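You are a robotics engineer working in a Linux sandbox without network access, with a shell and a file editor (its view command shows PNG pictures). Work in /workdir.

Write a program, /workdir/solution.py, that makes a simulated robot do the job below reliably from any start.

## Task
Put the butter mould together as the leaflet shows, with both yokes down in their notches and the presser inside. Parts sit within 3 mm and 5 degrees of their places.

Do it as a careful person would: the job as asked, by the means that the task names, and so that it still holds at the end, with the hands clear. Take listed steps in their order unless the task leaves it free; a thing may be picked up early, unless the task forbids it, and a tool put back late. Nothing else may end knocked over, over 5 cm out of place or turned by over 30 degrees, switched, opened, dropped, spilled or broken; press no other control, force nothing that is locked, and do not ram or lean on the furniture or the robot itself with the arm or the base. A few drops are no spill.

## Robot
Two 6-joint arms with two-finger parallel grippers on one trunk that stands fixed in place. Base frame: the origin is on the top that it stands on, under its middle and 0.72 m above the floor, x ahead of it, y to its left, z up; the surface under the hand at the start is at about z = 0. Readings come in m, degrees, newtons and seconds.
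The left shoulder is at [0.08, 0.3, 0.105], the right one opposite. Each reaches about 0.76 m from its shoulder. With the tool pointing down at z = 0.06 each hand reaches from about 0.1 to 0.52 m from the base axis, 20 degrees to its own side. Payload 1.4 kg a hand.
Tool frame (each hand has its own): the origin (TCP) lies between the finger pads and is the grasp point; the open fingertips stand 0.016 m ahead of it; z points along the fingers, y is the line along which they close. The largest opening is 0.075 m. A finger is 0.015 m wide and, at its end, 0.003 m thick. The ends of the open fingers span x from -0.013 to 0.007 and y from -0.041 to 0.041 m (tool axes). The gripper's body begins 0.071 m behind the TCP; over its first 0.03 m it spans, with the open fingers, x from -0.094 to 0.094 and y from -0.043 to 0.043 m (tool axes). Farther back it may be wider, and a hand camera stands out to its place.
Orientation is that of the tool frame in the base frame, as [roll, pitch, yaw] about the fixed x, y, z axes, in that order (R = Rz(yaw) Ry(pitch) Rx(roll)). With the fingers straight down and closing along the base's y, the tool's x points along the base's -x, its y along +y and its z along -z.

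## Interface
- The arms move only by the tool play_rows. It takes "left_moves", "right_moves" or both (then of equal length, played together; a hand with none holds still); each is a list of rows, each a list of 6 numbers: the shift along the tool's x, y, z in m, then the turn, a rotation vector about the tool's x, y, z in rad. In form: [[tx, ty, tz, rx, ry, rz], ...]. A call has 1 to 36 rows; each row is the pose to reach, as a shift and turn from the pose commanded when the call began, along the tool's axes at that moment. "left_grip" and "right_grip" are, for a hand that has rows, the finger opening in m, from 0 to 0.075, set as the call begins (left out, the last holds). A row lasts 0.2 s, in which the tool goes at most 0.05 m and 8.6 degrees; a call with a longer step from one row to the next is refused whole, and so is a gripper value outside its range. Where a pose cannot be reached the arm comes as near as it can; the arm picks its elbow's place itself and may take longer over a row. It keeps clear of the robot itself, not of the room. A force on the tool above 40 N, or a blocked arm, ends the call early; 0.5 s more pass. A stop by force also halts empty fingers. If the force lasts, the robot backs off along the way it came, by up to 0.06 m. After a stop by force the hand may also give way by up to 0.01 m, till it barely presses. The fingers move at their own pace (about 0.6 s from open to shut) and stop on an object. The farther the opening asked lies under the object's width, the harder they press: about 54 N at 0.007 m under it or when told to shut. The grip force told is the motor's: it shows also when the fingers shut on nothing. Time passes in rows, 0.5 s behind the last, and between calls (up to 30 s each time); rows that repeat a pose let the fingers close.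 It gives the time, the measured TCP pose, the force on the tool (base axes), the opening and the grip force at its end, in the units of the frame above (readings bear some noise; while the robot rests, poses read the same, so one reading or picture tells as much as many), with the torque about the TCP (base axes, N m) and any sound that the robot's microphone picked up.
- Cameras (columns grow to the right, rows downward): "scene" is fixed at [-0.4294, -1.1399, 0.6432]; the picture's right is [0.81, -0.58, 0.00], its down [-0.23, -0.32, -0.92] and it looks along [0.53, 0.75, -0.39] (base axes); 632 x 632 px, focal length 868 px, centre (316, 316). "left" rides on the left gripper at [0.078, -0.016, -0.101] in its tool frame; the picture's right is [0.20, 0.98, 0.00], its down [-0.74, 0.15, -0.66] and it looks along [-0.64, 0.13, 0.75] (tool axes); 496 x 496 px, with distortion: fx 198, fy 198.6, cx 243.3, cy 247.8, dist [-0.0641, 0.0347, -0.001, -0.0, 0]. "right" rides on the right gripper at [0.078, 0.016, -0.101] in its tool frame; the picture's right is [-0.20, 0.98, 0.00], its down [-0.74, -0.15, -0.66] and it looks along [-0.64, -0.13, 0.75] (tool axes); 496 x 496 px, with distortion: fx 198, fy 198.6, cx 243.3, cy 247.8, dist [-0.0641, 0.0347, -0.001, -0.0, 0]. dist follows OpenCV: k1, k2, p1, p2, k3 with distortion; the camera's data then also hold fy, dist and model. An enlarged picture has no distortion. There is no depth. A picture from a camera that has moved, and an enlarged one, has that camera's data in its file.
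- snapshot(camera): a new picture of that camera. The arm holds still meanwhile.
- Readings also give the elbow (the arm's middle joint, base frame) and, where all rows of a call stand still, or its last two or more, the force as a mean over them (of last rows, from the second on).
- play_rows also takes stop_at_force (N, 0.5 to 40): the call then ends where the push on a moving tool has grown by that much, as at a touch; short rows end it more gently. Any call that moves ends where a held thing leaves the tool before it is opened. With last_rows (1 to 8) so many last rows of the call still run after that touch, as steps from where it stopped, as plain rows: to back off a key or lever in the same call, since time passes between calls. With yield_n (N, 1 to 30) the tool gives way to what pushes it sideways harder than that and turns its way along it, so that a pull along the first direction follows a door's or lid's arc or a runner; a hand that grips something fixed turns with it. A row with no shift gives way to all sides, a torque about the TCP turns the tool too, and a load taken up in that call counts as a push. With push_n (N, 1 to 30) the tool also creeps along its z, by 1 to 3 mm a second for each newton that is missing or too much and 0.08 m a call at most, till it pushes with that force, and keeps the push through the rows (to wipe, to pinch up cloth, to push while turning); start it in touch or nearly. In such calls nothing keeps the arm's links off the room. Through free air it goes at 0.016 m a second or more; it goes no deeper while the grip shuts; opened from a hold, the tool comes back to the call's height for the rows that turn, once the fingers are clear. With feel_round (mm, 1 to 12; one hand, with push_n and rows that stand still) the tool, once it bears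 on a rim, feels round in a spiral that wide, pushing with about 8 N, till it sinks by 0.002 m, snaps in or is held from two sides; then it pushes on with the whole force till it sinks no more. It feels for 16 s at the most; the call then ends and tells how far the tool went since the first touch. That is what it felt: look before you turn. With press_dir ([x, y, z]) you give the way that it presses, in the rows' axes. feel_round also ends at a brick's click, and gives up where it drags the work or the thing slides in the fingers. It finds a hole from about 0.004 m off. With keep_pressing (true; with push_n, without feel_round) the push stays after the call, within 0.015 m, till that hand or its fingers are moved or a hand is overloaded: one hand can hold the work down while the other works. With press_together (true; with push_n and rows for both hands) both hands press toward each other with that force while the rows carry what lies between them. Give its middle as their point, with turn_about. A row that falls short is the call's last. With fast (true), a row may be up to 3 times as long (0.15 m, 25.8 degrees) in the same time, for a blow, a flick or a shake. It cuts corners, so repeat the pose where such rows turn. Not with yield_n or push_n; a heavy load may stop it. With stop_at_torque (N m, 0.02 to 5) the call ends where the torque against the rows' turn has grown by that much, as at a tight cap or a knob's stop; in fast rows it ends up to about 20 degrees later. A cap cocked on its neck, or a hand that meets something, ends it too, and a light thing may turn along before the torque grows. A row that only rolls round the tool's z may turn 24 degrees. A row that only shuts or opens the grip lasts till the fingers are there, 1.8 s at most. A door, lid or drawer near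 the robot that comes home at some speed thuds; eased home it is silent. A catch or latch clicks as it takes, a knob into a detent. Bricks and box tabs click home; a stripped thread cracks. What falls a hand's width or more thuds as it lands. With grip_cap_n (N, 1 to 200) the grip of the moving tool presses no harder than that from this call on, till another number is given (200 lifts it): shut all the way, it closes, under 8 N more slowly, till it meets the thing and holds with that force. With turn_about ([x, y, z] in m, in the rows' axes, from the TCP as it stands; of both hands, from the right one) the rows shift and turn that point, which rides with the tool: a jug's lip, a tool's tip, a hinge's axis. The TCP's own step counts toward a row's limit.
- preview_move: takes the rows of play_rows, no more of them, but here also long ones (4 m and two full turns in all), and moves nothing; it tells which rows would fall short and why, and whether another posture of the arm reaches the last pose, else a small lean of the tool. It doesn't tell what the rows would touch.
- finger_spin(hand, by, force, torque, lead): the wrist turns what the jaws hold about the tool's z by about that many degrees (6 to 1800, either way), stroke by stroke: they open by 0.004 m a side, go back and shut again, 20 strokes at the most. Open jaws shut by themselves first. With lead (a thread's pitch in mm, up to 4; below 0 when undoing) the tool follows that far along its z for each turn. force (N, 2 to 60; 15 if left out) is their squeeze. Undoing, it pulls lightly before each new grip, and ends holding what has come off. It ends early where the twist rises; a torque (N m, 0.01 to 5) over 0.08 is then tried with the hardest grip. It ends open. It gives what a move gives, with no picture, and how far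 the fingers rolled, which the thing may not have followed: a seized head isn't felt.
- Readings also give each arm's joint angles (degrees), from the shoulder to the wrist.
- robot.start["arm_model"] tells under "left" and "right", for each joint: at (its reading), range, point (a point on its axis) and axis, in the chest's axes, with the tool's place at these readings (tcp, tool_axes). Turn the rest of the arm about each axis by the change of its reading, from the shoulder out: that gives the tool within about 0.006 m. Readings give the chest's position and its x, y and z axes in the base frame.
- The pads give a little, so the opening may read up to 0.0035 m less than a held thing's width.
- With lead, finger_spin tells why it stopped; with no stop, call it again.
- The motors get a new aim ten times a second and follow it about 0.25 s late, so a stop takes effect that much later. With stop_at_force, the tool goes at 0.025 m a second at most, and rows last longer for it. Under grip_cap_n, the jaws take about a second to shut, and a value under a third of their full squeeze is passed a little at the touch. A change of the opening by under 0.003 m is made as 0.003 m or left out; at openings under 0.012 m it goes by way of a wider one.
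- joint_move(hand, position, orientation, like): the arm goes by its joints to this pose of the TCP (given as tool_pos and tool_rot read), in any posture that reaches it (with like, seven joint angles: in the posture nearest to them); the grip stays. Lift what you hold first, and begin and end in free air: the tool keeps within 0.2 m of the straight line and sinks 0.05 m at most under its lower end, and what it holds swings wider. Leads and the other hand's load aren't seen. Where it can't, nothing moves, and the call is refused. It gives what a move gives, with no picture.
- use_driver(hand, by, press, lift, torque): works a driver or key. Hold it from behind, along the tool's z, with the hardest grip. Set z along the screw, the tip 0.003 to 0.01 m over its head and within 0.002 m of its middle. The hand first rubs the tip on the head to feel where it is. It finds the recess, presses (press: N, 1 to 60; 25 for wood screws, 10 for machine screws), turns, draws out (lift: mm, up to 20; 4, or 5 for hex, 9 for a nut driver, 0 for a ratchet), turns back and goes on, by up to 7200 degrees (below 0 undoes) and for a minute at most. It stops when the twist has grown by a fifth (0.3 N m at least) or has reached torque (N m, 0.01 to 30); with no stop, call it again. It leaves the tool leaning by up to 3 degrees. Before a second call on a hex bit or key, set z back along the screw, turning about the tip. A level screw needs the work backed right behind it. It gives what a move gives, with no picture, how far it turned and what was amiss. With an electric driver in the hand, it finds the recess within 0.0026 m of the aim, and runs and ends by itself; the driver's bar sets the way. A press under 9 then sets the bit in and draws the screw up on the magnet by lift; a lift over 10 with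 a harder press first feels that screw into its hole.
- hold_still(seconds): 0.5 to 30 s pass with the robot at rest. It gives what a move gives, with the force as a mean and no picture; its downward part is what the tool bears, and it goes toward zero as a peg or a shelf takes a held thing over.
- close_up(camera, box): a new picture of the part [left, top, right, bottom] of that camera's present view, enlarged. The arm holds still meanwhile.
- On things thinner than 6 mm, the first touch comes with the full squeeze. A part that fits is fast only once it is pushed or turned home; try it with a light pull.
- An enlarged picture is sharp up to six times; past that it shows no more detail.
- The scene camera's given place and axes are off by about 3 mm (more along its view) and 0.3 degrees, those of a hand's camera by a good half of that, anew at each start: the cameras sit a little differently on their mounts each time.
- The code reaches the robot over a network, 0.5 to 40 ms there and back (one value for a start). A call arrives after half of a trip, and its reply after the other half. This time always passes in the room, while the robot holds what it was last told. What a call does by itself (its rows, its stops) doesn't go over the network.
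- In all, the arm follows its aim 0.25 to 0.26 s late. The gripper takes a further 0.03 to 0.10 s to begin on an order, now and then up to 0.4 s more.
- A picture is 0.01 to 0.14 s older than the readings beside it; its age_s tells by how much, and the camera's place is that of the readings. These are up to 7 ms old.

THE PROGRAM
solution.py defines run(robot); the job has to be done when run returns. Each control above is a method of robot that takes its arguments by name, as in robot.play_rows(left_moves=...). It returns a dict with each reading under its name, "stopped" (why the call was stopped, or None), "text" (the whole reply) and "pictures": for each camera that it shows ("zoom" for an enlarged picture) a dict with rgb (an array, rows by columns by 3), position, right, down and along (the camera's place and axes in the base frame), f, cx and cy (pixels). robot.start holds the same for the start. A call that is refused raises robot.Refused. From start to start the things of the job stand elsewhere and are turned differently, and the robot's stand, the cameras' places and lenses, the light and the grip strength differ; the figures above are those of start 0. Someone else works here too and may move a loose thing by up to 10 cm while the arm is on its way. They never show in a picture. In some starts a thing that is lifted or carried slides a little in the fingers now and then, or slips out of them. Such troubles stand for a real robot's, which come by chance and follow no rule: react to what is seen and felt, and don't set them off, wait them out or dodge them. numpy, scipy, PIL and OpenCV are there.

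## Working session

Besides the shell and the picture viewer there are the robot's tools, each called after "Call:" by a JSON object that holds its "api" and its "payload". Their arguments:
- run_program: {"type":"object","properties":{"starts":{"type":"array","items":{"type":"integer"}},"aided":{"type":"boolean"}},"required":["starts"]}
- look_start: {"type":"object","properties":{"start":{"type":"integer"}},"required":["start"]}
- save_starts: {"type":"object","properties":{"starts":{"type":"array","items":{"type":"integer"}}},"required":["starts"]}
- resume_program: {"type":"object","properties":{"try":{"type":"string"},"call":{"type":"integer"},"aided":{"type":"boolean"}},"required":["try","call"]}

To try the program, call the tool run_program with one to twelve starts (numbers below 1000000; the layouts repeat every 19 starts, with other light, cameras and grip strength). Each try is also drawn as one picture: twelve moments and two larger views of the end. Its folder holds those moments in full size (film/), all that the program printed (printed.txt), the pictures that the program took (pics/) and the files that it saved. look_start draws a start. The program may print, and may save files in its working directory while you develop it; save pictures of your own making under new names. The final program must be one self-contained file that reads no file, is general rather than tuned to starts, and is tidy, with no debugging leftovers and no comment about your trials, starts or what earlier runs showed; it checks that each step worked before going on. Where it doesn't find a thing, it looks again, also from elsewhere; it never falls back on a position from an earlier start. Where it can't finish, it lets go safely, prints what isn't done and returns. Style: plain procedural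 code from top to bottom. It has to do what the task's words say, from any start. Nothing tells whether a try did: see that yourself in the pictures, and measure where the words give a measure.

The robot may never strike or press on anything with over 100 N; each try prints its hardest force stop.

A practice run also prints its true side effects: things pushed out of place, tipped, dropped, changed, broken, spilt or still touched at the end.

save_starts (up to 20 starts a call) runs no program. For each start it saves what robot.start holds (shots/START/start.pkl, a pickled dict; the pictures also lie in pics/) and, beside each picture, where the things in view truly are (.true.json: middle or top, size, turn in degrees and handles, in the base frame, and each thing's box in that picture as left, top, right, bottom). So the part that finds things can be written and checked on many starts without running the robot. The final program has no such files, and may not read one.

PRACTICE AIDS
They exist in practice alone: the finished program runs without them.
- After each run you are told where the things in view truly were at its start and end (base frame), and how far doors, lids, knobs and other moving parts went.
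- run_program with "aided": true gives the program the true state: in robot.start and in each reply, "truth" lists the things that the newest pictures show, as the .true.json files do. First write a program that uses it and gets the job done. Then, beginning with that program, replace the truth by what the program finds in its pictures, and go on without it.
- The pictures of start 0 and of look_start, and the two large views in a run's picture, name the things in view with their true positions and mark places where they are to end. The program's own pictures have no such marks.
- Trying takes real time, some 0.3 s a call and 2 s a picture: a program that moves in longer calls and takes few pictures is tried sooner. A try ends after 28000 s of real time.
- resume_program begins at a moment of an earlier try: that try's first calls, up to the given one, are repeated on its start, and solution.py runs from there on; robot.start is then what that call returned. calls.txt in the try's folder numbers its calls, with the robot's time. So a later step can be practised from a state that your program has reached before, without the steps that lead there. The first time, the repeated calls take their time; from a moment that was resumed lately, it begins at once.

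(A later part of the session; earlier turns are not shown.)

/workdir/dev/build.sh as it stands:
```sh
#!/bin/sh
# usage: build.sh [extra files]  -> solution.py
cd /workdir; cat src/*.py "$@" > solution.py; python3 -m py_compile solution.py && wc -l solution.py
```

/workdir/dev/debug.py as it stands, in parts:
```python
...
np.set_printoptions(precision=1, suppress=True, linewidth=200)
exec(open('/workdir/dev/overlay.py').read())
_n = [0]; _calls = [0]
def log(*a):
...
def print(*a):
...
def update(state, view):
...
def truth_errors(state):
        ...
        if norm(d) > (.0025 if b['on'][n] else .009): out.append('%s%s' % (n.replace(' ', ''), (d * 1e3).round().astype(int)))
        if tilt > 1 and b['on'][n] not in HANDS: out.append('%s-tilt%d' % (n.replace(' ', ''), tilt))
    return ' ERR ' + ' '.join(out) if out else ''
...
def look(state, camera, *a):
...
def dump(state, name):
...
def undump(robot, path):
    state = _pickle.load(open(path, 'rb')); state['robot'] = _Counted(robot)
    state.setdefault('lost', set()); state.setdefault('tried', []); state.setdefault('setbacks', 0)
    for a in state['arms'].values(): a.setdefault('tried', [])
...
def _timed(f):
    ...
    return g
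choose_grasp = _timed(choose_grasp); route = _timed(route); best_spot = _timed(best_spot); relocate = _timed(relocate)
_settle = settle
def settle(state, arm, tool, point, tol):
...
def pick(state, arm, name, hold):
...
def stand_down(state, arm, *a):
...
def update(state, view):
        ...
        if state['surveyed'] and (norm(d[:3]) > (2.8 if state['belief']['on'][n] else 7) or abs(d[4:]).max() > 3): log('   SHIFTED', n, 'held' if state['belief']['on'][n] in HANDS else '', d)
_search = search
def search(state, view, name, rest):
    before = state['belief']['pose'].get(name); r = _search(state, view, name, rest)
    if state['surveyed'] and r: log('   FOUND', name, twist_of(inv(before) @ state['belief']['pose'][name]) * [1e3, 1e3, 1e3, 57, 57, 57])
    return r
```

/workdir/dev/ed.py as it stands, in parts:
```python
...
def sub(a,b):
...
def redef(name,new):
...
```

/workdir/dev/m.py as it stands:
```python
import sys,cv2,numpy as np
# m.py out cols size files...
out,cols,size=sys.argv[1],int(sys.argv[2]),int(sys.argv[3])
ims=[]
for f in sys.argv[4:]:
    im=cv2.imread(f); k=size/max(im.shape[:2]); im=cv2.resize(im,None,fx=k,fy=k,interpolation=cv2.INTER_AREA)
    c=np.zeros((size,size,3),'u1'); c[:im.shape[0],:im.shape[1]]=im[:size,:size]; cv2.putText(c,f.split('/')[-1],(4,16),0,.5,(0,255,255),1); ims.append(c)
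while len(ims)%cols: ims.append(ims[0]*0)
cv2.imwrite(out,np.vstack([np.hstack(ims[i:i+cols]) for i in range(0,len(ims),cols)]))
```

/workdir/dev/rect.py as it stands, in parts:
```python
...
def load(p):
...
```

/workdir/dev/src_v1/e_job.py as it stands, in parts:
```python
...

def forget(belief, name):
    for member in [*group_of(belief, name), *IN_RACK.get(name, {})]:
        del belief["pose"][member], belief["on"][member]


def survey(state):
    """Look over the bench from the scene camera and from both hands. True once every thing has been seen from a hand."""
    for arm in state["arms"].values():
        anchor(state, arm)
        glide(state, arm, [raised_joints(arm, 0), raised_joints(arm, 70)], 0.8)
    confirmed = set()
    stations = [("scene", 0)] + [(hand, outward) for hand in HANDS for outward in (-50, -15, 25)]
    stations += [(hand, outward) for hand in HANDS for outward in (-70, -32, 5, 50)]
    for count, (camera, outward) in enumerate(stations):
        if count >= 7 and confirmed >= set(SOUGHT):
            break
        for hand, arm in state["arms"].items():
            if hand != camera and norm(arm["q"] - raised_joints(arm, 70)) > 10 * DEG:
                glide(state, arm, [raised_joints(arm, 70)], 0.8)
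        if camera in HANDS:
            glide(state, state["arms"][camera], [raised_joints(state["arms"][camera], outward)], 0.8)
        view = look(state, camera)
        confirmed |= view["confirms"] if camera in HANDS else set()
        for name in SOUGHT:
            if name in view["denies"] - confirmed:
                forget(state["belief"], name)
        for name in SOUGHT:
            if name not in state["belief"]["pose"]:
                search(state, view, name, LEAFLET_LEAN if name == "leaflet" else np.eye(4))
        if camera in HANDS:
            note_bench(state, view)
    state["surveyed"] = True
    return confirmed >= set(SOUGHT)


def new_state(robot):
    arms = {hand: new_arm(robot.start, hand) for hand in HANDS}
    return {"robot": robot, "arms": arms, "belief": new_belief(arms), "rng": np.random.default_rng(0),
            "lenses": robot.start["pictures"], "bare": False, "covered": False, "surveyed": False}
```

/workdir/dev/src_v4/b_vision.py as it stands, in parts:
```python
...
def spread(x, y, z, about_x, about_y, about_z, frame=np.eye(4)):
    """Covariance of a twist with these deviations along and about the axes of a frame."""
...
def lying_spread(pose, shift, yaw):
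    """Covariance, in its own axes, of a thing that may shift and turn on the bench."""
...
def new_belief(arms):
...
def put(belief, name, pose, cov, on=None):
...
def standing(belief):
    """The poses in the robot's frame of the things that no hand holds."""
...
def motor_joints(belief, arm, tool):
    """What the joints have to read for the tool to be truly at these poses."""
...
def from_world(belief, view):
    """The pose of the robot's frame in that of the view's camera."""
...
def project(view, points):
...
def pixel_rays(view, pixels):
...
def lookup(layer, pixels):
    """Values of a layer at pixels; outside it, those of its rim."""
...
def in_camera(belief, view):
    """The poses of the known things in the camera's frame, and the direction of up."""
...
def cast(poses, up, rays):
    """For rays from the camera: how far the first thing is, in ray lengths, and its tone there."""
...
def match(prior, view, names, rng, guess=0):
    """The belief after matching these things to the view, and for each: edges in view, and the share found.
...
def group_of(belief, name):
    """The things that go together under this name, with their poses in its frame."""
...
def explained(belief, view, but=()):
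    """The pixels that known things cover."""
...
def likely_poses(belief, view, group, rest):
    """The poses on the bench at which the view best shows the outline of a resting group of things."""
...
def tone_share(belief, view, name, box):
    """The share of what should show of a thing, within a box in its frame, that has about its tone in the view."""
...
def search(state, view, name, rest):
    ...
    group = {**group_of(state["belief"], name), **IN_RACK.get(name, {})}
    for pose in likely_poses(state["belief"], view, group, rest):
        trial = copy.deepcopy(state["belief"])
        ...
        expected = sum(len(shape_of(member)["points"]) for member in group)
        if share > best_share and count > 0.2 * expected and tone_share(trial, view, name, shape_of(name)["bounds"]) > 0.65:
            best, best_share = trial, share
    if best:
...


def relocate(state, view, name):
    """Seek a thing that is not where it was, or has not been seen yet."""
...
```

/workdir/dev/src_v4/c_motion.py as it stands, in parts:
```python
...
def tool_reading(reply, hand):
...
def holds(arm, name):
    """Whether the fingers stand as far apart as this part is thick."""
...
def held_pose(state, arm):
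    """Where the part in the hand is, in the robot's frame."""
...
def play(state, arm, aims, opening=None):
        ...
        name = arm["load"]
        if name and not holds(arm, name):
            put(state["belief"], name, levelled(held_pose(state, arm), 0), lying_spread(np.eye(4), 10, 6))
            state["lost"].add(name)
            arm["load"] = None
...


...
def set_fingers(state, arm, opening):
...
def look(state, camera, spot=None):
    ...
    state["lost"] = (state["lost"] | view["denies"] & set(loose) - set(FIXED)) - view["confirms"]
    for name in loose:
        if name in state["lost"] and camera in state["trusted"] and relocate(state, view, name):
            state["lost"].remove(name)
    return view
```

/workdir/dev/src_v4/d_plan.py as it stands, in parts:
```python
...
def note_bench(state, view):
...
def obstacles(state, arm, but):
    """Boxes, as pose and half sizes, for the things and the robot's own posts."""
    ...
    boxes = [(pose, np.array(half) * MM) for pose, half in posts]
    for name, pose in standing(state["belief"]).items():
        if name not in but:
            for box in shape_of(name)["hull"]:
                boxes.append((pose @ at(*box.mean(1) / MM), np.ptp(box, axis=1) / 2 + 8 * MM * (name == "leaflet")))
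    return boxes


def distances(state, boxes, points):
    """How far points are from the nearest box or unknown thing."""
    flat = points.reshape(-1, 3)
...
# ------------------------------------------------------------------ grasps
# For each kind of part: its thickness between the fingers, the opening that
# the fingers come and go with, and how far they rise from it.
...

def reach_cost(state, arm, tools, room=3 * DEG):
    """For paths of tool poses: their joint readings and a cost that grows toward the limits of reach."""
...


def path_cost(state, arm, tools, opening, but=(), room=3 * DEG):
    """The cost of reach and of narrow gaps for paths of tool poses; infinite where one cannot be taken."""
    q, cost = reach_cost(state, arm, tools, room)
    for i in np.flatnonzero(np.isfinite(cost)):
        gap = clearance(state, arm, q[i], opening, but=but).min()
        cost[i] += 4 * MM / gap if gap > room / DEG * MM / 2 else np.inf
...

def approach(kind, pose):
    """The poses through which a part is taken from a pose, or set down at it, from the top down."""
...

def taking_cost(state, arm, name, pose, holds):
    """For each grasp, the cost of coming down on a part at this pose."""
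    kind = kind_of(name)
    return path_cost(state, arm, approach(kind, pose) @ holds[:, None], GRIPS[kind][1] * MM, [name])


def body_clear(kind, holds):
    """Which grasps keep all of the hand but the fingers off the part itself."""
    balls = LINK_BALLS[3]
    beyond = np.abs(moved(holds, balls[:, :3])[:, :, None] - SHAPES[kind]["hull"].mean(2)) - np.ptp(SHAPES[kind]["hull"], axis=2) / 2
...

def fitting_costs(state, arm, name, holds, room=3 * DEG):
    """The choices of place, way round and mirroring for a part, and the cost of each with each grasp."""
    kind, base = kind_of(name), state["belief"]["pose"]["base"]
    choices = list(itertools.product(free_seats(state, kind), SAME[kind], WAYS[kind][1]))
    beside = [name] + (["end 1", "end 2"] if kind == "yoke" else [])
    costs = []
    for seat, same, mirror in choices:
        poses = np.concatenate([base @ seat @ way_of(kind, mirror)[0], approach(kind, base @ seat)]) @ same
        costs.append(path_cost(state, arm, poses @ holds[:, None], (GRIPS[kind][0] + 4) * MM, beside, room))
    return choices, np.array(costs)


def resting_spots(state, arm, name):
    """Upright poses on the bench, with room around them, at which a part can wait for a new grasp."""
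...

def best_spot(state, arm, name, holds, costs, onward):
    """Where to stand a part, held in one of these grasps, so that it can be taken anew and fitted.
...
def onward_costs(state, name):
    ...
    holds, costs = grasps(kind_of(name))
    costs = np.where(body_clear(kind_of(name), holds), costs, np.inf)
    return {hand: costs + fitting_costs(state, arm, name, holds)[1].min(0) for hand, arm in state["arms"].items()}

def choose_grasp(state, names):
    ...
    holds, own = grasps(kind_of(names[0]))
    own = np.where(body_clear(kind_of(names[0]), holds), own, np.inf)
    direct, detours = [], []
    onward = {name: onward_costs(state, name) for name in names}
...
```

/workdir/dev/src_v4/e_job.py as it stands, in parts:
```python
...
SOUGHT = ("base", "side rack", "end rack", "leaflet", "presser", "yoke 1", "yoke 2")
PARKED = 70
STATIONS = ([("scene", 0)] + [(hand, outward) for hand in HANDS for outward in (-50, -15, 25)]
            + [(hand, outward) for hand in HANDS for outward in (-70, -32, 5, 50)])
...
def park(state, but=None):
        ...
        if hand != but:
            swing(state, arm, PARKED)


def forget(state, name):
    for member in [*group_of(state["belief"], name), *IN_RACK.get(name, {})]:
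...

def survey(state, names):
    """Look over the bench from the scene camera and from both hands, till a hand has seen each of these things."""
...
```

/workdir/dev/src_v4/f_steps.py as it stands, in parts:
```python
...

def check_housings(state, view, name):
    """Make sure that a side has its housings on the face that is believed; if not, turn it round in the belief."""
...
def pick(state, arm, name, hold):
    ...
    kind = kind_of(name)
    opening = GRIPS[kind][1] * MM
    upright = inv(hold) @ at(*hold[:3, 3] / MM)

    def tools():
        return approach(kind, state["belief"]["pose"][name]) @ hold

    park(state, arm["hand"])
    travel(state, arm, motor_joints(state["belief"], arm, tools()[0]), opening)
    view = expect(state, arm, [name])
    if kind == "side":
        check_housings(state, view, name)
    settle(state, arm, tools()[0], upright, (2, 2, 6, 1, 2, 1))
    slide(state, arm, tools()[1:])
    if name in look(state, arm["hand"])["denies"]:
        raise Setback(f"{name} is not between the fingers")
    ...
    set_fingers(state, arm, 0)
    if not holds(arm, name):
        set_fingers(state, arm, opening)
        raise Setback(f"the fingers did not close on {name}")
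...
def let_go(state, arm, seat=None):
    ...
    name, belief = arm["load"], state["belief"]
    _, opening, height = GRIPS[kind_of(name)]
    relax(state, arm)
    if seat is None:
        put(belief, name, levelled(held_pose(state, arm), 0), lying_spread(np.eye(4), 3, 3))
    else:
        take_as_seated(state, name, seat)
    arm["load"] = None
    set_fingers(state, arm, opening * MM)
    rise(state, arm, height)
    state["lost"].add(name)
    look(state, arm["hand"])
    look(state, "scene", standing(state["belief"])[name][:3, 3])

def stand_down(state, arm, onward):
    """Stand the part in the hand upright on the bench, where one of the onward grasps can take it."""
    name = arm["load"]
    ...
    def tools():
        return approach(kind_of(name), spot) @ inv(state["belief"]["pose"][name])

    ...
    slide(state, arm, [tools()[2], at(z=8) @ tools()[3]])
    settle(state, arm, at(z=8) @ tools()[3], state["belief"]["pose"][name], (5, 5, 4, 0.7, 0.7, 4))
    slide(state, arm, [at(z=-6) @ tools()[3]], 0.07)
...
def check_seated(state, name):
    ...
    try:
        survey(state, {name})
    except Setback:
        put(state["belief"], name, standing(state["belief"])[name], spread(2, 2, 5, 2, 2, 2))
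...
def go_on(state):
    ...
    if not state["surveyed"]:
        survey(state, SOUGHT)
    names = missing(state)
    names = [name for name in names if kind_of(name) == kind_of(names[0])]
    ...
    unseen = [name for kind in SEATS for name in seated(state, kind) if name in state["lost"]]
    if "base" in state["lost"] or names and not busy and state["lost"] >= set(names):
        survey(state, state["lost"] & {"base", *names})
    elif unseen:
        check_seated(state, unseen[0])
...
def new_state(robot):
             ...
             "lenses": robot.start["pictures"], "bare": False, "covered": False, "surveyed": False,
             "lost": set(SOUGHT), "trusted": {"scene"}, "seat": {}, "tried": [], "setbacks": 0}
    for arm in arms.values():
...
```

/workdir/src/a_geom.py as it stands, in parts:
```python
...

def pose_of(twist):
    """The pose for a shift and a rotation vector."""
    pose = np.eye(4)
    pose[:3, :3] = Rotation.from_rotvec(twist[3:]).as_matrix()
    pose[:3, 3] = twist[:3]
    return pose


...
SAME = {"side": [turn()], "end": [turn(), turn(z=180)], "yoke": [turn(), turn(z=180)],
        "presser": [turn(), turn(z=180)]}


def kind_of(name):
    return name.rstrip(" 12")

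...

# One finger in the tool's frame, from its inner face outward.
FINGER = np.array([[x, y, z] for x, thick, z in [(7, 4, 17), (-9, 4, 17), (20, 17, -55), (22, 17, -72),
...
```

```bash
cd /workdir; cat > /tmp/e2.py <<'EOF'
import sys; sys.path.insert(0,'/workdir/dev')
from ed import *
# ---- shapes
sub('''        "presser": [turn(), turn(z=180)]}

''','''        "presser": [turn(), turn(z=180)]}
# Turns about its middle that leave a part's outline much the same.
ALIKE = {"side": [turn(z=180), turn(x=180), turn(y=180)], "end": [turn(y=90)], "yoke": [turn(x=180)], "presser": []}

''')
sub('''# One finger in the tool's frame''','''def laid(kind, rotation, point=(0, 0, 0)):
    """The pose of a part that rests on the bench turned like this, with this point of it over the origin."""
    x, y, _ = rotation[:3, :3] @ point
    return at(-x, -y, -moved(rotation, SHAPES[kind]["skin"])[:, 2].min() / MM) @ rotation


# How a part may stand or lie on the bench, by how many new grasps it takes to get it upright.
FLAT = [turn(x=90), turn(x=-90)]
STANCES = {kind: [[laid(kind, rotation) for rotation in level] for level in [[turn()], *others]] for kind, others in
           {"side": [FLAT], "end": [FLAT], "yoke": [[turn(y=90), turn(y=-90)], [*FLAT, turn(x=180)]], "presser": []}.items()}


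def squared(name, pose):
    """The nearest pose in which a part rests squarely on the bench."""
    stance = max(sum(STANCES[kind_of(name)], []), key=lambda stance: stance[2, :3] @ pose[2, :3])
    return levelled(pose @ inv(stance), 0) @ stance


def look_alikes(name, pose):
    middle = shape_of(name)["middle"]
    return [pose @ middle @ rotation @ inv(middle) for rotation in ALIKE[kind_of(name)]]


# One finger in the tool's frame''')

# ---- vision
sub('''def search(state, view, name, rest):
    """Seek a thing that rests like this all over a view, and take it into the belief if it is there."""
    best, best_share = None, 0.55 if name == "leaflet" else 0.68
''','''def fringe_share(belief, view, names):
    """The share of the pixels right around these things that show wood which is not accounted for."""
    near, known = (cv2.dilate(explained(belief, view, but).astype(np.uint8), np.ones((size, size))) > 0
                   for but, size in ((set(THINGS) - set(names), 13), ((), 5)))
    return (near & ~known & view["open"] & (view["tones"][..., 1] > 0.35)).sum() / max((near & ~known).sum(), 1)


def search_upright(state, view, name):
    """Seek an upright thing all over a view, and take it into the belief if it is there."""
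    best, best_share = None, 0.55 if name == "leaflet" else 0.68
    rest = LEAFLET_LEAN if name == "leaflet" else levelled(state["belief"]["pose"].get(name, np.eye(4)), 0)
''')
sub('''    for pose in likely_poses(state["belief"], view, group, rest):''','''    for pose in likely_poses(state["belief"], view, group, at(*-rest[:3, 3] / MM) @ rest):''')
sub('''        if share > best_share and count > 0.2 * expected and tone_share(trial, view, name, shape_of(name)["bounds"]) > 0.65:
''','''        if (share > best_share and count > 0.2 * expected and fringe_share(trial, view, group) < 0.2
                and tone_share(trial, view, name, shape_of(name)["bounds"]) > 0.65):
''')
redef('relocate','''def forget(belief, name):
    for member in [*group_of(belief, name), *IN_RACK.get(name, {})]:
        belief["pose"].pop(member, None)
        belief["on"].pop(member, None)


def relief_cells(points):
    return (points[..., :2] + [0, 0.85]) / (2 * MM)


def relief(belief):
    """A map of how high the known things stand over the bench."""
    heights = np.zeros((850, 330), np.float32)
    for name, pose in standing(belief).items():
        for box in shape_of(name)["boxes"] if name != "leaflet" else ():
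            points = moved(pose, corners(box))
            outline = cv2.convexHull(relief_cells(points).round().astype(np.int32))
            heights = np.maximum(heights, cv2.fillConvexPoly(heights * 0, outline, points[:, 2].max()))
    return cv2.erode(heights, np.ones((3, 3)))


def rested(shape, poses, heights):
    """Poses raised or lowered to touch what is under them. They may sink as deep as the slot of a rack."""
    points = moved(poses, shape["faces"][0, :200])
    rise = (lookup(heights, relief_cells(points)) - points[..., 2]).max(1)
    poses[:, 2, 3] += np.maximum(np.clip(0, rise - 11 * MM, rise + MM), -moved(poses, shape["skin"])[..., 2].min(1))
    return poses


def misfit(tones, expected):
    return (((tones - expected) / np.float32([0.35, 0.17])) ** 2).sum(-1)


def add_backdrop(belief, view):
    """Note for each pixel of a view what the known things put there: how badly they explain it, its depth and its spot."""
    view["world"] = from_world(belief, view)
    camera = inv(view["world"])
    rays = pixel_rays(view, np.indices(view["open"].shape)[::-1].reshape(2, -1).T)
    depth, expected = cast(*in_camera(belief, view), rays)
    tones = view["tones"].reshape(-1, 2)
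    bench = np.isinf(depth)
    expected[bench, 0] = tones[bench, 0]
    depth[bench] = -camera[2, 3] / (rays[bench] @ camera[2, :3]).clip(None, -0.01)
    view["spots"] = moved(camera, rays * depth[:, None]).reshape(*view["open"].shape, 3)
    shown = view["open"].ravel() & (expected[:, 1] != SHAPES["leaflet"]["tone"][2]) & (view["spots"][..., 0].ravel() < 0.62)
    layers = np.c_[tones, misfit(tones, expected).clip(0, 4), depth * shown]
    view["backdrop"] = np.float32(layers.reshape(*view["open"].shape, 4))


def cover(shape, poses, view, count=400):
    """How much better a part at each of these poses explains a view than its backdrop does."""
    top, upright, red = shape["tone"]
    points, normals = shape["faces"][:, :count]
    bright = upright + (top - upright) * (poses[:, 2, :3] @ normals.T).clip(0)
    poses = np.float32(view["world"] @ poses)
    points, normals = moved(poses, points), normals @ poses[:, :3, :3].swapaxes(1, 2)
    facing = (-(normals * points).sum(2) / norm(points, axis=2)).clip(0)
    seen = cv2.remap(view["backdrop"], np.float32(project(view, points)), None, cv2.INTER_NEAREST)
    gain = seen[..., 2] - misfit(seen[..., :2], np.dstack([bright, np.full_like(bright, red)])).clip(0, 6)
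    return (gain * facing * (points[..., 2] < seen[..., 3] + 5 * MM)).mean(1)


def tumbled_poses(shape, view, heights, near, rng):
    """The poses near a spot, lying or leaning in any way, in which a part best covers what a view leaves unexplained."""
    top, upright, red = shape["tone"]
    _, _, unexplained, depth = view["backdrop"].transpose(2, 0, 1)
    likely = (unexplained - misfit(view["tones"], [(top + upright) / 2, red]) > 1.5) & (depth > 0)
    likely &= norm((view["spots"] - near)[..., :2], axis=2) < 0.3
    spots = view["spots"][cv2.erode(likely.astype(np.uint8), np.ones((3, 3))) > 0]
    if len(spots) < 60:
        return []
    count, children = 6000, 30
    askew = pose_of(np.c_[np.zeros((count, 3)), rng.normal(size=(count, 3)) * 14 * DEG])
    askew[:, :3, :3] @= rng.choice(Rotation.create_group("O").as_matrix(), count)
    poses = spin(2, rng.uniform(0, 2 * np.pi, count)) @ askew
    poses[:, :2, 3] = rng.choice(spots, count)[:, :2] + rng.normal(size=(count, 2)) * 12 * MM
    poses = rested(shape, poses @ inv(shape["middle"]), heights)
    poses = poses[np.argsort(-cover(shape, poses, view, 120))[:40]]
    for scatter in (14, 12, 10, 8, 6, 5, 4, 3, 2, 2):
        size = len(poses) * children, 6
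        steps = rng.normal(size=size) * (rng.random(size) < 0.6) * scatter * ([MM] * 3 + [DEG] * 3)
        steps[::children] = 0
        poses = np.repeat(poses, children, 0) @ shape["middle"] @ pose_of(steps) @ inv(shape["middle"])
        score = cover(shape, rested(shape, poses, heights), view)
        best = score.reshape(-1, children).argmax(1) + np.arange(0, len(poses), children)
        best = best[np.argsort(-score[best])[:len(best) * 7 // 8]]
        poses = poses[best]
    return list(poses[score[best] > 0.3][:5])


def matched_at(belief, view, name, pose, rng):
    """The belief with a part matched to a view from about this pose, the edges in view and the share of them found."""
    middle = shape_of(name)["middle"]
    for _ in range(2):
        trial = copy.deepcopy(belief)
        put(trial, name, pose, spread(7, 7, 7, 7, 7, 7, middle))
        trial, seen = match(trial, view, [name], rng)
        pose = trial["pose"][name]
    resting = squared(name, pose)
    if norm(twist_of(inv(resting @ middle) @ pose @ middle) / ([8 * MM] * 3 + [9 * DEG] * 3)) < 1:
        square = copy.deepcopy(belief)
        put(square, name, resting, lying_spread(resting, 8, 4))
        square, again = match(square, view, [name], rng)
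        if again[name][1] > seen[name][1] - 0.06:
            return square, *again[name]
    return trial, *seen[name]


def search_tumbled(state, view, name, least=0.8):
    """Seek a part, however it lies, and take it into the belief if more than this share of its edges shows.

    Where something only resembles it, that is noted as the place to look at next.
    """
    shape, rng = shape_of(name), state["rng"]
    belief = copy.deepcopy(state["belief"])
    forget(belief, name)
    add_backdrop(belief, view)
    poses = tumbled_poses(shape, view, relief(belief), state["near"][name], rng)
    best, best_worth = None, 0
    for pose in poses + [alike for pose in poses for alike in look_alikes(name, pose)]:
        trial, count, share = matched_at(belief, view, name, pose, rng)
        shown, covered = count / len(shape["points"]), cover(shape, trial["pose"][name][None], view)[0]
        worth = shown * (share - 0.65) + 0.2 * covered
        if share > least and shown > 0.25 and covered > 0.45 and worth > best_worth:
            best, best_worth = trial, worth
    if best is None:
        state["near"][name] = (poses[0] @ shape["middle"])[:3, 3] if poses else state["near"][name]
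        return False
    # An end is the same upside down. Its top is taken to be the edge that is best reached.
    pose = best["pose"][name]
    if kind_of(name) == "end" and pose[:3, 2] @ [-0.5, 0, 1] < 0:
        put(best, name, pose @ at(z=75) @ turn(x=180), spread(3, 3, 3, 3, 3, 3, shape["middle"]))
    state["belief"] = best
    return True
''')
redef('pose_of','''def pose_of(twist):
    """Poses for shifts and rotation vectors."""
    pose = np.tile(np.eye(4), twist.shape[:-1] + (1, 1))
    pose[..., :3, :3] = Rotation.from_rotvec(twist[..., 3:]).as_matrix()
    pose[..., :3, 3] = twist[..., :3]
    return pose
''')
s=open('/workdir/src/e_job.py').read(); i=s.index('def forget('); j=s.index('def survey('); open('/workdir/src/e_job.py','w').write(s[:i]+s[j:])

# ---- motion
redef('holds','''def holds(arm):
    """Whether the fingers stand as far apart as what they took is thick."""
    return abs(arm["width"] + MM - arm["thickness"]) < 4 * MM
''')
sub('''        if name and not holds(arm, name):
            put(state["belief"], name, levelled(held_pose(state, arm), 0), lying_spread(np.eye(4), 10, 6))
''','''        if name and not holds(arm):
            state["near"][name] = held_pose(state, arm)[:3, 3]
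            forget(state["belief"], name)
''')
sub('''    for name in loose:
        if name in state["lost"] and camera in state["trusted"] and relocate(state, view, name):
            state["lost"].remove(name)
''','''    for name, pose in standing(state["belief"]).items():
        if name not in state["lost"]:
            state["near"][name] = (pose @ shape_of(name)["middle"])[:3, 3]
    for name in loose:
        search = search_tumbled if state["surveyed"] and name != "base" else search_upright
        if name in state["lost"] and camera in state["trusted"] and search(state, view, name):
            state["lost"].remove(name)
            state["near"][name] = (state["belief"]["pose"][name] @ shape_of(name)["middle"])[:3, 3]
''')

# ---- grasps
s=open('/workdir/src/d_plan.py').read(); i=s.index('# For each kind of part: its thickness'); j=s.index('def reach_cost')
open('/workdir/src/d_plan.py','w').write(s[:i]+'''# For each of a part's axes along which the fingers can close: its thickness there,
# and the opening that they come and go with. A side that lies flat is too wide for
# them, and is taken by the horn beside a notch.

JAWS = {"side": {0: (6.5, 14.5), 1: (12, 30)}, "end": {0: (66.8, 75), 1: (10, 28)},
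        "yoke": {1: (14, 30), 2: (38, 54)}, "presser": {0: (26, 46), 1: (26, 46)}}
RISE = {"side": 60, "end": 60, "yoke": 40, "presser": 52}
# How a fallen part lies, with what is to come up pointing along x, and the point over which the fingertips end.
FALLEN = {"side": [(turn(y=90) @ turn(z=90), (88.75 * s, 0, 75.5)) for s in BOTH],
          "end": [(turn(y=90) @ turn(z=90), (0, 0, 48))],
          "yoke": [(turn(x=90), (46, 0, 19)), (turn(x=-90), (46, 0, 19)), (turn(x=180), (20, 0, 0))],
          "presser": [(turn(y=103) @ turn(z=90), (0, 0, 81)), (turn(y=120), (0, 0, 81))]}


def jaws(kind, hold):
    return np.multiply(JAWS[kind][np.abs(hold[:3, 1]).argmax()], MM)


def grasps(kind):
    """Poses of the tool in a part's frame that keep the rest of the hand off it, and what each costs."""
    spins = range(0, 360, 20) if kind == "presser" else (0, 180)
    shifts = {"side": (0, -25, 25), "end": (0, -7, 7), "yoke": (0,), "presser": (0,)}[kind]
    poses, costs = [], []
    for about, shift, tilt in itertools.product(spins, shifts, range(-40, 41, 8)):
        tip = 16 * np.cos(tilt * DEG) + 4 * abs(np.sin(tilt * DEG))
        height = {"side": 52, "end": 54, "yoke": 28 + tip, "presser": 86}[kind]
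        poses.append(at(shift, 0, height) @ turn(y=180 + tilt, z=about))
        costs.append(0.5 * (shift != 0))
    for (rotation, point), way, about, tilt, gap in itertools.product(
            FALLEN[kind], (0, 180), (0, 180), (0, 12, 24, 31, 38), (2, 4.5)):
        tips = at(z=gap + 8 * np.sin(tilt * DEG)) @ turn(y=180 + tilt) @ turn(z=about)
        poses.append(turn(z=way) @ inv(laid(kind, rotation, point)) @ tips @ at(1, 0, -16))
        costs.append(gap)
    poses, hull, balls = np.array(poses), SHAPES[kind]["hull"], LINK_BALLS[3]
    beyond = np.abs(moved(poses, balls[:, :3])[:, :, None] - hull.mean(2)) - np.ptp(hull, axis=2) / 2
    clear = (norm(beyond.clip(0), axis=3).min(2) - balls[:, 3]).min(1) > 8 * MM
    return poses[clear], np.array(costs)[clear]


def slant_costs(stance, holds, limit=75):
    """What the hand's slant costs in each of these grasps on a part that stands like this on the bench."""
    tools, balls = stance @ holds, LINK_BALLS[3]
    slant = np.arccos(-tools[:, 2, 2].clip(-1, 1)) / DEG
    lowest = (moved(tools, balls[:, :3])[..., 2] - balls[:, 3]).min(1)
    return np.where((slant < limit) & (lowest > 5 * MM), (slant / 35) ** 2, np.inf)


'''+s[j:])
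sub('''    q, cost = reach_cost(state, arm, tools, room)
    for i in np.flatnonzero(np.isfinite(cost)):
        gap = clearance(state, arm, q[i], opening, but=but).min()''','''    q, cost = reach_cost(state, arm, tools, room)
    for i in np.flatnonzero(np.isfinite(cost)):
        gap = clearance(state, arm, q[i], np.resize(openings, len(q))[i], but=but).min()''')
sub('def path_cost(state, arm, tools, opening,','def path_cost(state, arm, tools, openings,')
redef('approach','''def approach(kind, poses):
    """Paths that come down on these poses, or lead off them, at right angles to their y."""
    up = [0, 0, 1] - poses[..., :3, 1] * poses[..., 2, 1, None]
    paths = np.repeat(poses[..., None, :, :], 4, -3)
    paths[..., :3, 3] += RISE[kind] * MM * np.c_[[1, 0.66, 0.33, 0]] * up[..., None, :]
    return paths
''')
redef('taking_cost','''def taking_cost(state, arm, name, pose, holds):
    """For each grasp, the cost of coming down on a part at this pose."""
    kind, tools = kind_of(name), pose @ holds
    cost = np.where(tools[:, 2, 2] < -0.3, 0, np.inf)
    usable = np.isfinite(cost)
    if usable.any():
        cost[usable] = path_cost(state, arm, approach(kind, tools[usable]), [jaws(kind, hold)[1] for hold in holds[usable]], [name])
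    return cost
''')
redef('body_clear','')
sub('(GRIPS[kind][0] + 4) * MM, beside, room))\n    return choices, np.array(costs)','(JAWS[kind][1][0] + 4) * MM, beside, room))\n    return choices, np.array(costs)')
redef('fitting_costs','''def fitting_costs(state, arm, name, holds, room=3 * DEG):
    """The choices of place, way round and mirroring for a part, and the cost of each with each grasp."""
    kind, base = kind_of(name), state["belief"]["pose"]["base"]
    choices = list(itertools.product(free_seats(state, kind), SAME[kind], WAYS[kind][1]))
    beside = [name] + (["end 1", "end 2"] if kind == "yoke" else [])
    costs = np.tile(slant_costs(at(z=50), holds, 50), (len(choices), 1))
    usable = np.isfinite(costs[0])
    for cost, (seat, same, mirror) in zip(costs, choices if usable.any() else ()):
        poses = np.concatenate([base @ seat @ way_of(kind, mirror)[0], approach(kind, base @ seat)]) @ same
        cost[usable] += path_cost(state, arm, poses @ holds[usable, None], (JAWS[kind][1][0] + 4) * MM, beside, room)
    return choices, costs
''')
redef('resting_spots','''def resting_spots(state, arm, name, stance):
    """Poses on the bench, with room around them, at which a part can wait like this for a new grasp."""
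    spots = corners([np.arange(140, 520, 20), np.arange(-520, 521, 26), np.arange(0, 360, 20)])
    poses = np.array([at(x, y) for x, y, _ in spots]) @ spin(2, spots[:, 2] * DEG)
    x, y, _ = moved(stance, shape_of(name)["skin"]).T
    outline = corners([np.linspace(x.min(), x.max(), 6), np.linspace(y.min(), y.max(), 3), [0.015]])
    return poses[distances(state, obstacles(state, arm, [name]), moved(poses, outline)).min(1) > 30 * MM] @ stance
''')
redef('best_spot','''def spot_for(state, name, spots, down, up):
    """The cost, the grasp's index and the spot with which a part is best set down and taken anew.

    down and up list the grasps for these two steps, each as its cost, arm, pose and index.
    """
    def cheapest(options):
        options = sorted(options, key=lambda option: option[0])[:14]
        table = np.array([cost + reach_cost(state, arm, approach(kind_of(name), spots @ hold)[:, [0, -1]])[1]
                          for cost, arm, hold, _ in options])
        return table.min(0), [options[i] for i in table.argmin(0)]

    (down_cost, down), (up_cost, up) = cheapest(down), cheapest(up)
    total = down_cost + up_cost + norm((spots - state["belief"]["pose"]["base"])[:, :2, 3], axis=1)
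    total += state["setbacks"] * state["rng"].random(len(spots))
    best = np.inf, None, None
    for i in np.argsort(total)[:150]:
        if total[i] < best[0]:
            cost = sum(cost + taking_cost(state, arm, name, spots[i], hold[None])[0] for cost, arm, hold, _ in (down[i], up[i]))
            best = min(best, (cost, down[i][3], spots[i]), key=lambda option: option[0])
    return best


def best_spot(state, arm, name, holds, costs, onward):
    """Where to set down a part, held in one of these grasps: upright if it can be, or else so that it can be got upright.

    onward gives for each hand the cost of fitting with each of the kind's grasps. Gives cost, grasp's index and pose.
    """
    usual, own = grasps(kind_of(name))
    best = np.inf, None, None
    for level, stances in enumerate(STANCES[kind_of(name)]):
        for stance in stances:
            down = [(cost + 20 * level, arm, holds[i], i) for i, cost in enumerate(costs + slant_costs(stance, holds)) if np.isfinite(cost)]
            up = [(cost, state["arms"][hand], usual[i], i) for hand in onward
                  for i, cost in enumerate(onward[hand] + slant_costs(stance, usual)) if np.isfinite(cost)]
            spots = resting_spots(state, arm, name, stance) if down and up else []
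            if len(spots):
                best = min(best, spot_for(state, name, spots, down, up), key=lambda option: option[0])
        if np.isfinite(best[0]):
            break
        onward = dict.fromkeys(HANDS, own + np.min([slant_costs(stance, usual) for stance in stances], 0))
    return best
''')
sub('''    costs = np.where(body_clear(kind_of(name), holds), costs, np.inf)
''','')
sub('''    own = np.where(body_clear(kind_of(names[0]), holds), own, np.inf)
''','')

# ---- steps
sub('''    opening = GRIPS[kind][1] * MM
    upright = inv(hold) @ at(*hold[:3, 3] / MM)

    def tools():
        return approach(kind, state["belief"]["pose"][name]) @ hold
''','''    arm["thickness"], arm["opening"] = jaws(kind, hold)

    def tools():
        return approach(kind, state["belief"]["pose"][name] @ hold)

    up = inv(tools()[-1])[:3, 2]
    upright = spin(1, np.arctan2(up[0], up[2]))
''')
sub('''tools()[0]), opening)
    view = expect(state, arm, [name])
    if kind == "side":
        check_housings(state, view, name)
    settle(state, arm, tools()[0], upright, (2, 2, 6, 1, 2, 1))
    slide(state, arm, tools()[1:])
''','''tools()[0]), arm["opening"])
    check_lie(state, expect(state, arm, [name]), name)
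    settle(state, arm, tools()[0], upright, (2, 2, 6, 1, 2, 1))
    if arm["opening"] - arm["thickness"] < 12 * MM:
        slide(state, arm, tools()[1:3])
        expect(state, arm, [name])
        settle(state, arm, tools()[2], upright, (1, 0.8, 2, 1, 2, 1))
        slide(state, arm, tools()[3:], 0.08)
    else:
        slide(state, arm, tools()[1:])
''')
sub('''    if not holds(arm, name):
        set_fingers(state, arm, opening)''','''    if not holds(arm):
        set_fingers(state, arm, arm["opening"])''')
redef('check_housings','''def check_lie(state, view, name):
    """Make sure that a part lies the way that is believed; if not, put the belief right."""
    believed = match(state["belief"], view, [name], state["rng"])[1][name][1]
    for pose in look_alikes(name, state["belief"]["pose"][name]):
        turned = copy.deepcopy(state["belief"])
        turned["pose"][name] = pose
        if match(turned, view, [name], state["rng"])[1][name][1] > max(believed + 0.06, 0.75):
            put(state["belief"], name, pose, spread(2, 2, 2, 1, 1, 1))
            raise Setback(f"{name} faces the other way")
    if believed < 0.7 and search_tumbled(state, view, name):
        raise Setback(f"{name} lies in another way")
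''')
sub('''    _, opening, height = GRIPS[kind_of(name)]
''','')
sub('''        put(belief, name, levelled(held_pose(state, arm), 0), lying_spread(np.eye(4), 3, 3))
''','''        pose = squared(name, held_pose(state, arm))
        put(belief, name, pose, lying_spread(pose, 3, 3))
''')
sub('''    set_fingers(state, arm, opening * MM)
    rise(state, arm, height)
    state["lost"].add(name)
''','''    set_fingers(state, arm, arm["opening"])
    rise(state, arm, RISE[kind_of(name)])
    state["lost"].add(name)
    state["near"][name] = standing(belief)[name][:3, 3]
''')
sub('''look(state, "scene", standing(state["belief"])[name][:3, 3])''','''look(state, "scene", state["near"][name])''')
sub('''"""Stand the part in the hand upright on the bench, where''','''"""Set the part in the hand down on the bench, where''')
sub('''        return approach(kind_of(name), spot) @ inv(state["belief"]["pose"][name])''','''        return approach(kind_of(name), spot @ inv(state["belief"]["pose"][name]))''')
sub('''tools()[3], state["belief"]["pose"][name], (5, 5, 4, 0.7, 0.7, 4))''','''tools()[3], state["belief"]["pose"][name] @ inv(spot) @ at(*spot[:2, 3] / MM), (5, 5, 4, 0.7, 0.7, 4))''')
sub('''        survey(state, {name})
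''','''        seek(state, name)
''')
sub('''        survey(state, SOUGHT)
''','''        survey(state)
''')
sub('''    if "base" in state["lost"] or names and not busy and state["lost"] >= set(names):
        survey(state, state["lost"] & {"base", *names})
''','''    fallen = [name for name in THINGS if name not in state["belief"]["pose"]]
    if fallen or "base" in state["lost"]:
        seek(state, [*fallen, "base"][0])
    elif names and not busy and state["lost"] >= set(names):
        seek(state, names[0])
''')
sub('''"seat": {}, "tried"''','''"near": {}, "seat": {}, "tried"''')

# ---- survey
sub('PARKED = 70\n','')
redef('park','''def parking(lens, arm):
    """The outward swing, well out of the way, at which the arm hides least of the bench from the scene camera."""
    sights = corners([np.linspace(0.15, 0.5, 8), np.linspace(-0.55, 0.35, 19), [0.03]]) - lens["position"]
    sights /= norm(sights, axis=1, keepdims=True)

    def hidden(outward):
        middles, radii = arm_balls(arm, raised_joints(arm, outward), 0.05)
        return (norm(np.cross(sights[:, None], middles - lens["position"]), axis=2) < radii).any(1).mean()

    return min((70, 85, 100, 110), key=lambda outward: hidden(outward) + outward / 2000)


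def park(state, but=None):
    for hand, arm in state["arms"].items():
        if hand != but:
            swing(state, arm, parking(state["lenses"]["scene"], arm))


def visit(state, camera, outward):
    park(state, camera)
    if camera in HANDS:
        swing(state, state["arms"][camera], outward + state["setbacks"] * state["rng"].uniform(-2, 2))
    return look(state, camera)
''')
sub('''            swing(state, arm, PARKED)
        except''','''            park(state, *set(HANDS) - {arm["hand"]})
        except''')
redef('survey','''def survey(state):
    """Look over the bench afresh, from the scene camera and from both hands, till the hands have seen all its things."""
    state.update(belief=new_belief(state["arms"]), lost=set(SOUGHT), trusted={"scene"}, bare=False, covered=False)
    unseen = set(SOUGHT) - {"leaflet"}
    for count, (camera, outward) in enumerate(STATIONS, 1):
        view = visit(state, camera, outward)
        if camera in state["trusted"] - {"scene"}:
            unseen -= view["confirms"]
            note_bench(state, view)
        for name in unseen & view["denies"] & (state["lost"] | set(FIXED)):
            forget(state["belief"], name)
            state["lost"].add(name)
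        if camera not in state["trusted"] or "leaflet" in state["lost"]:
            look(state, "scene")
        if count >= 7 and not unseen and "leaflet" not in state["lost"] and state["trusted"] >= set(HANDS):
            state["surveyed"] = True
            return
    raise Setback("the things on the bench were not all found")


def overlook(state, spot):
    """Look down on a spot from one of the sides that a hand can get to."""
    tools = np.array([at(*spot[:2] / MM, 190) @ turn(y=180 + tilt, z=about) @ at(back) for about, tilt, back in
                      itertools.product(range(0, 360, 30), (-15, 0, 15), (-20, 50))])
    costs = {hand: path_cost(state, arm, tools[:, None], 0.075) + 2 * state["rng"].random(len(tools))
             for hand, arm in state["arms"].items()}
    hand = min(HANDS, key=lambda hand: costs[hand].min())
    if not np.isfinite(costs[hand].min()):
        return look(state, "scene", spot)
    park(state, hand)
    travel(state, state["arms"][hand], motor_joints(state["belief"], state["arms"][hand], tools[costs[hand].argmin()]))
    return look(state, hand)


def seek(state, name):
    """Look for a thing from above where it was last and from all around, till a view bears out where it is."""
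    for station in [None, STATIONS[0], None, None, *STATIONS[1:7], None, *STATIONS[7:], None]:
        view = visit(state, *station) if station and name in state["lost"] else overlook(state, state["near"][name])
        if name in view["confirms"]:
            return
    raise Setback(f"{name} is not found")
''')
sub('''"belief": new_belief(arms), "rng": np.random.default_rng(0),
             "lenses": robot.start["pictures"], "bare": False, "covered": False, "surveyed": False,
             "lost": set(SOUGHT), "trusted": {"scene"}, "near"''','''"belief": new_belief(arms), "rng": np.random.default_rng(0),
             "lenses": robot.start["pictures"], "surveyed": False, "near"''')
EOF
python3 /tmp/e2.py && grep -n "GRIPS\|relocate\|body_clear\|PARKED" src/*.py
python3 - <<'EOF'
s=open('/workdir/dev/debug.py').read()
s=s.replace("; relocate = _timed(relocate)","; search_upright = _timed(search_upright)")
i=s.index("_search = search")
s=s[:i]+'''_search = search_tumbled
def search_tumbled(state, view, name, *a):
    t = _time.time(); r = _search(state, view, name, *a)
    if r:
        p = state['belief']['pose'][name]; log('   FOUND', name, (p @ shape_of(name)['middle'])[:3, 3] * 1e3, 'up', p[2, :3] * 10, '%.1fs' % (_time.time() - t))
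    else: log('   sought', name, 'near', state['near'][name] * 1e3, '%.1fs' % (_time.time() - t))
    return r
'''
s=s.replace("state.setdefault('lost', set());","state.setdefault('lost', set()); state.setdefault('near', {});")
s=s.replace("if tilt > 1 and b['on'][n] not in HANDS: out.append('%s-tilt%d' % (n.replace(' ', ''), tilt))","bt = np.degrees(np.arccos(P[n][2, 2].clip(-1, 1)))\n        if abs(tilt - bt) > 2 or tilt > 1 and b['on'][n] == 'base': out.append('%s-tilt%d/%d' % (n.replace(' ', ''), tilt, round(bt)))")
open('/workdir/dev/debug.py','w').write(s)
EOF
dev/build.sh dev/debug.py; cat dev/t_find.py; ls shots | tr '\n' ' '; ls runs/023_start{0,2,3,5,6,7,8,9,11}/drop*
```

```text
2082 solution.py
exec(open('/workdir/dev/lib.py').read())
for s in map(int,sys.argv[1:]):
    d=pickle.load(open(f'shots/{s}/start.pkl','rb')); tr=json.load(open(f'shots/{s}/pics/000_scene.true.json'))['things']; TP=truth_poses(tr)
    arms={}
    for h,sg in(('left',1),('right',-1)):
        a={'hand':h,'foot':at(60,300*sg,105),'width':.075}; a['q']=joints_for(a,at(*np.array(d[h+'_tool_pos'])/MM)@turn(*d[h+'_tool_rot'])); arms[h]=a
    st={'belief':new_belief(arms),'rng':np.random.default_rng(0)}
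    v=make_view('scene',d['pictures']['scene'],arms); t=time.time(); o=[]
    for n in('leaflet','base','side rack','end rack','presser','yoke 1','yoke 2'):
        if search(st,v,n,LEAFLET_LEAN if n=='leaflet' else np.eye(4)):
            m=list(group_of(st['belief'],n))[-1]; T=st['belief']['pose'][m]; X=min(TP.get(kind_of(m),[T]),key=lambda X:norm((X-T)[:2,3])); e=twist_of(inv(X)@T)
            o.append('%s %.0f,%.0f %.0f'%(n,*e[:2]*1e3,(np.degrees(np.arctan2(T[1,0],T[0,0])-np.arctan2(X[1,0],X[0,0]))+90)%180-90))
        else: o.append(n+' --')
    print(s,'%.1fs'%(time.time()-t),' | '.join(o),flush=True)
    cv2.imwrite(f'dev/f{s}.png',overlay(st['belief'],v,d['pictures']['scene']['rgb']))
0 1 10 11 12 13 14 15 16 17 18 2 3 4 5 6 7 8 9 runs/023_start0/drop033.pkl
runs/023_start11/drop033.pkl
runs/023_start2/drop033.pkl
runs/023_start3/drop032.pkl
runs/023_start5/drop038.pkl
runs/023_start6/drop037.pkl
runs/023_start7/drop044.pkl
runs/023_start8/drop034.pkl
runs/023_start9/drop035.pkl
```

```bash
cd /workdir; cat > dev/x_recover.py <<'EOF'


def run(robot):
    import glob as _g
    p = tool_reading(robot.start, 'left')[:3, 3], tool_reading(robot.start, 'right')[:3, 3]
    best = None
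    for f in _g.glob('/workdir/runs/*/drop*.pkl'):
        s = _pickle.load(open(f, 'rb')); d = sum(norm(tool_at(s['arms'][h], s['arms'][h]['q'])[:3, 3] - x) for h, x in zip(HANDS, p))
        if best is None or d < best[0]: best = d, f
    print(best); state = undump(robot, best[1])
    names = [n for n in state['lost'] if n not in state['near']] or list(state['lost'])
    for n in names:
        if n in state['belief']['pose']: state['near'][n] = state['belief']['pose'][n][:3, 3]; forget(state['belief'], n)
    name = names[0]
    for step in range(14):
        try:
            for arm in state['arms'].values(): withdraw(state, arm)
            dump(state, 'st%03d' % _calls[0])
            busy = [a for a in state['arms'].values() if a['load']]
            if name in state['lost'] or step == 0: seek(state, name)
            elif busy: stand_down(state, busy[0], onward_costs(state, name))
            elif state['belief']['pose'][name][2, 2] > 0.98: print('UPRIGHT'); break
            else:
                _, arm, hold = choose_grasp(state, [name]); pick(state, arm, name, hold)
        except (Setback, robot.Refused) as e:
            print('Setback', e); state['setbacks'] += 1
            if state['setbacks'] > 4: break
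    for arm in state['arms'].values(): withdraw(state, arm)
    park(state); look(state, 'scene')
    for t in state['robot'].truth or []:
        if kind_of(name)[:5] in t['name'].split()[-1]: print(t['name'], t['centre'], t['tilt'])
EOF
dev/build.sh dev/debug.py dev/x_recover.py; for s in 0 2 3 5 6 7 8 9 11; do echo $s $(ls runs/023_start$s/drop*) $(wc -l < runs/023_start$s/calls.txt); done; sed -n 30,36p runs/023_start0/calls.txt | cut -c1-150
```

```text
2113 solution.py
0 runs/023_start0/drop033.pkl 44
2 runs/023_start2/drop033.pkl 44
3 runs/023_start3/drop032.pkl 44
5 runs/023_start5/drop038.pkl 49
6 runs/023_start6/drop037.pkl 48
7 runs/023_start7/drop044.pkl 55
8 runs/023_start8/drop034.pkl 45
9 runs/023_start9/drop035.pkl 46
11 runs/023_start11/drop033.pkl 44
30 57.2 s play_rows
31 59.7 s play_rows
32 61.3 s play_rows
33 62.5 s play_rows
34 64.0 s play_rows
35 64.0 s close_up
36 67.9 s play_rows
```

Call:
{"api": "resume_program", "payload": {"try": "023_start0", "call": 33, "aided": true}}

```text
start 0: the program ran to its end; ended at 140 s after 33 calls; force stops 0; side effects: none; picture: runs/024_start0/film.png
truly, at the start (base frame, m): carved mould base middle [0.352, -0.102, 0.011], turned 51.0 degrees; mould side middle [0.295, 0.118, 0.046], turned 0.0 degrees; mould end middle [0.275, -0.334, 0.046], turned -90.0 degrees; mould yoke middle [0.455, 0.16, 0.019], turned -36.0 degrees; mould side middle [0.295, 0.062, 0.046], turned 0.0 degrees; mould end middle [0.275, -0.386, 0.046], turned -90.0 degrees; mould yoke middle [0.257, 0.264, 0.019], turned 98.0 degrees; butter presser middle [0.248, -0.505, 0.05], turned 112.0 degrees; leaflet middle [0.608, -0.203, 0.133], turned -96.0 degrees; cream crock middle [0.635, 0.35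, 0.075], turned -90.0 degrees; butter crock middle [0.645, -0.61, 0.045], turned -90.0 degrees
truly, at the end (base frame, m): carved mould base middle [0.352, -0.102, 0.011], turned 51.0 degrees; mould side middle [0.295, 0.118, 0.046], turned 0.0 degrees; mould end middle [0.42, -0.342, 0.038], turned 110.0 degrees; mould yoke middle [0.455, 0.16, 0.019], turned -36.0 degrees; mould side middle [0.295, 0.062, 0.046], turned 0.0 degrees; mould end middle [0.275, -0.386, 0.046], turned -90.0 degrees; mould yoke middle [0.257, 0.264, 0.019], turned 98.0 degrees; butter presser middle [0.248, -0.505, 0.05], turned 112.0 degrees
[0] (np.float64(0.0017343127895510491), '/workdir/runs/023_start0/drop033.pkl')
[6] Setback the right arm has no clear way
[31] UPRIGHT
[33] mould end [0.42, -0.342, 0.038] 0
[33] mould end [0.275, -0.386, 0.046] 0
```

```bash
cd /workdir; cut -c1-200 runs/024_start0/log.txt; python3 dev/m.py /tmp/m.png 4 480 runs/024_start0/v0*.jpg
```

```text
>>> [0] (np.float64(0.0017343127895510491), '/workdir/runs/023_start0/drop033.pkl')
   FOUND end 1 [ 182.8 -148.2    6.3] up [-0.1 10.   0.1] 2.2s
  look 1 c2 right base:570/0.99  
  look 2 c5 left base:497/0.95  
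TAKE end 1 right call 5 [-0.  13.9 58.6] [ 0.  -0.8 -0.6]
>>> [6] Setback the right arm has no clear way
TAKE end 1 right call 6 [-0.  14.3 57.1] [ 0.  -0.9 -0.5]
  look 3 c8 right base:387/0.92  
  look 4 c10 right base:289/0.90  
  look 5 c12 right base:247/0.85  
  look 6 c16 right base:276/0.91 end1:72/1.00  
STAND end 1 call 18
  look 7 c21 right end1:72/1.00  
  look 8 c28 right   
  look 9 c29 scene base:63/0.87  
>>> [31] UPRIGHT
  look 10 c33 scene base:595/0.98  
>>> [33] mould end [0.42, -0.342, 0.038] 0
>>> [33] mould end [0.275, -0.386, 0.046] 0
```

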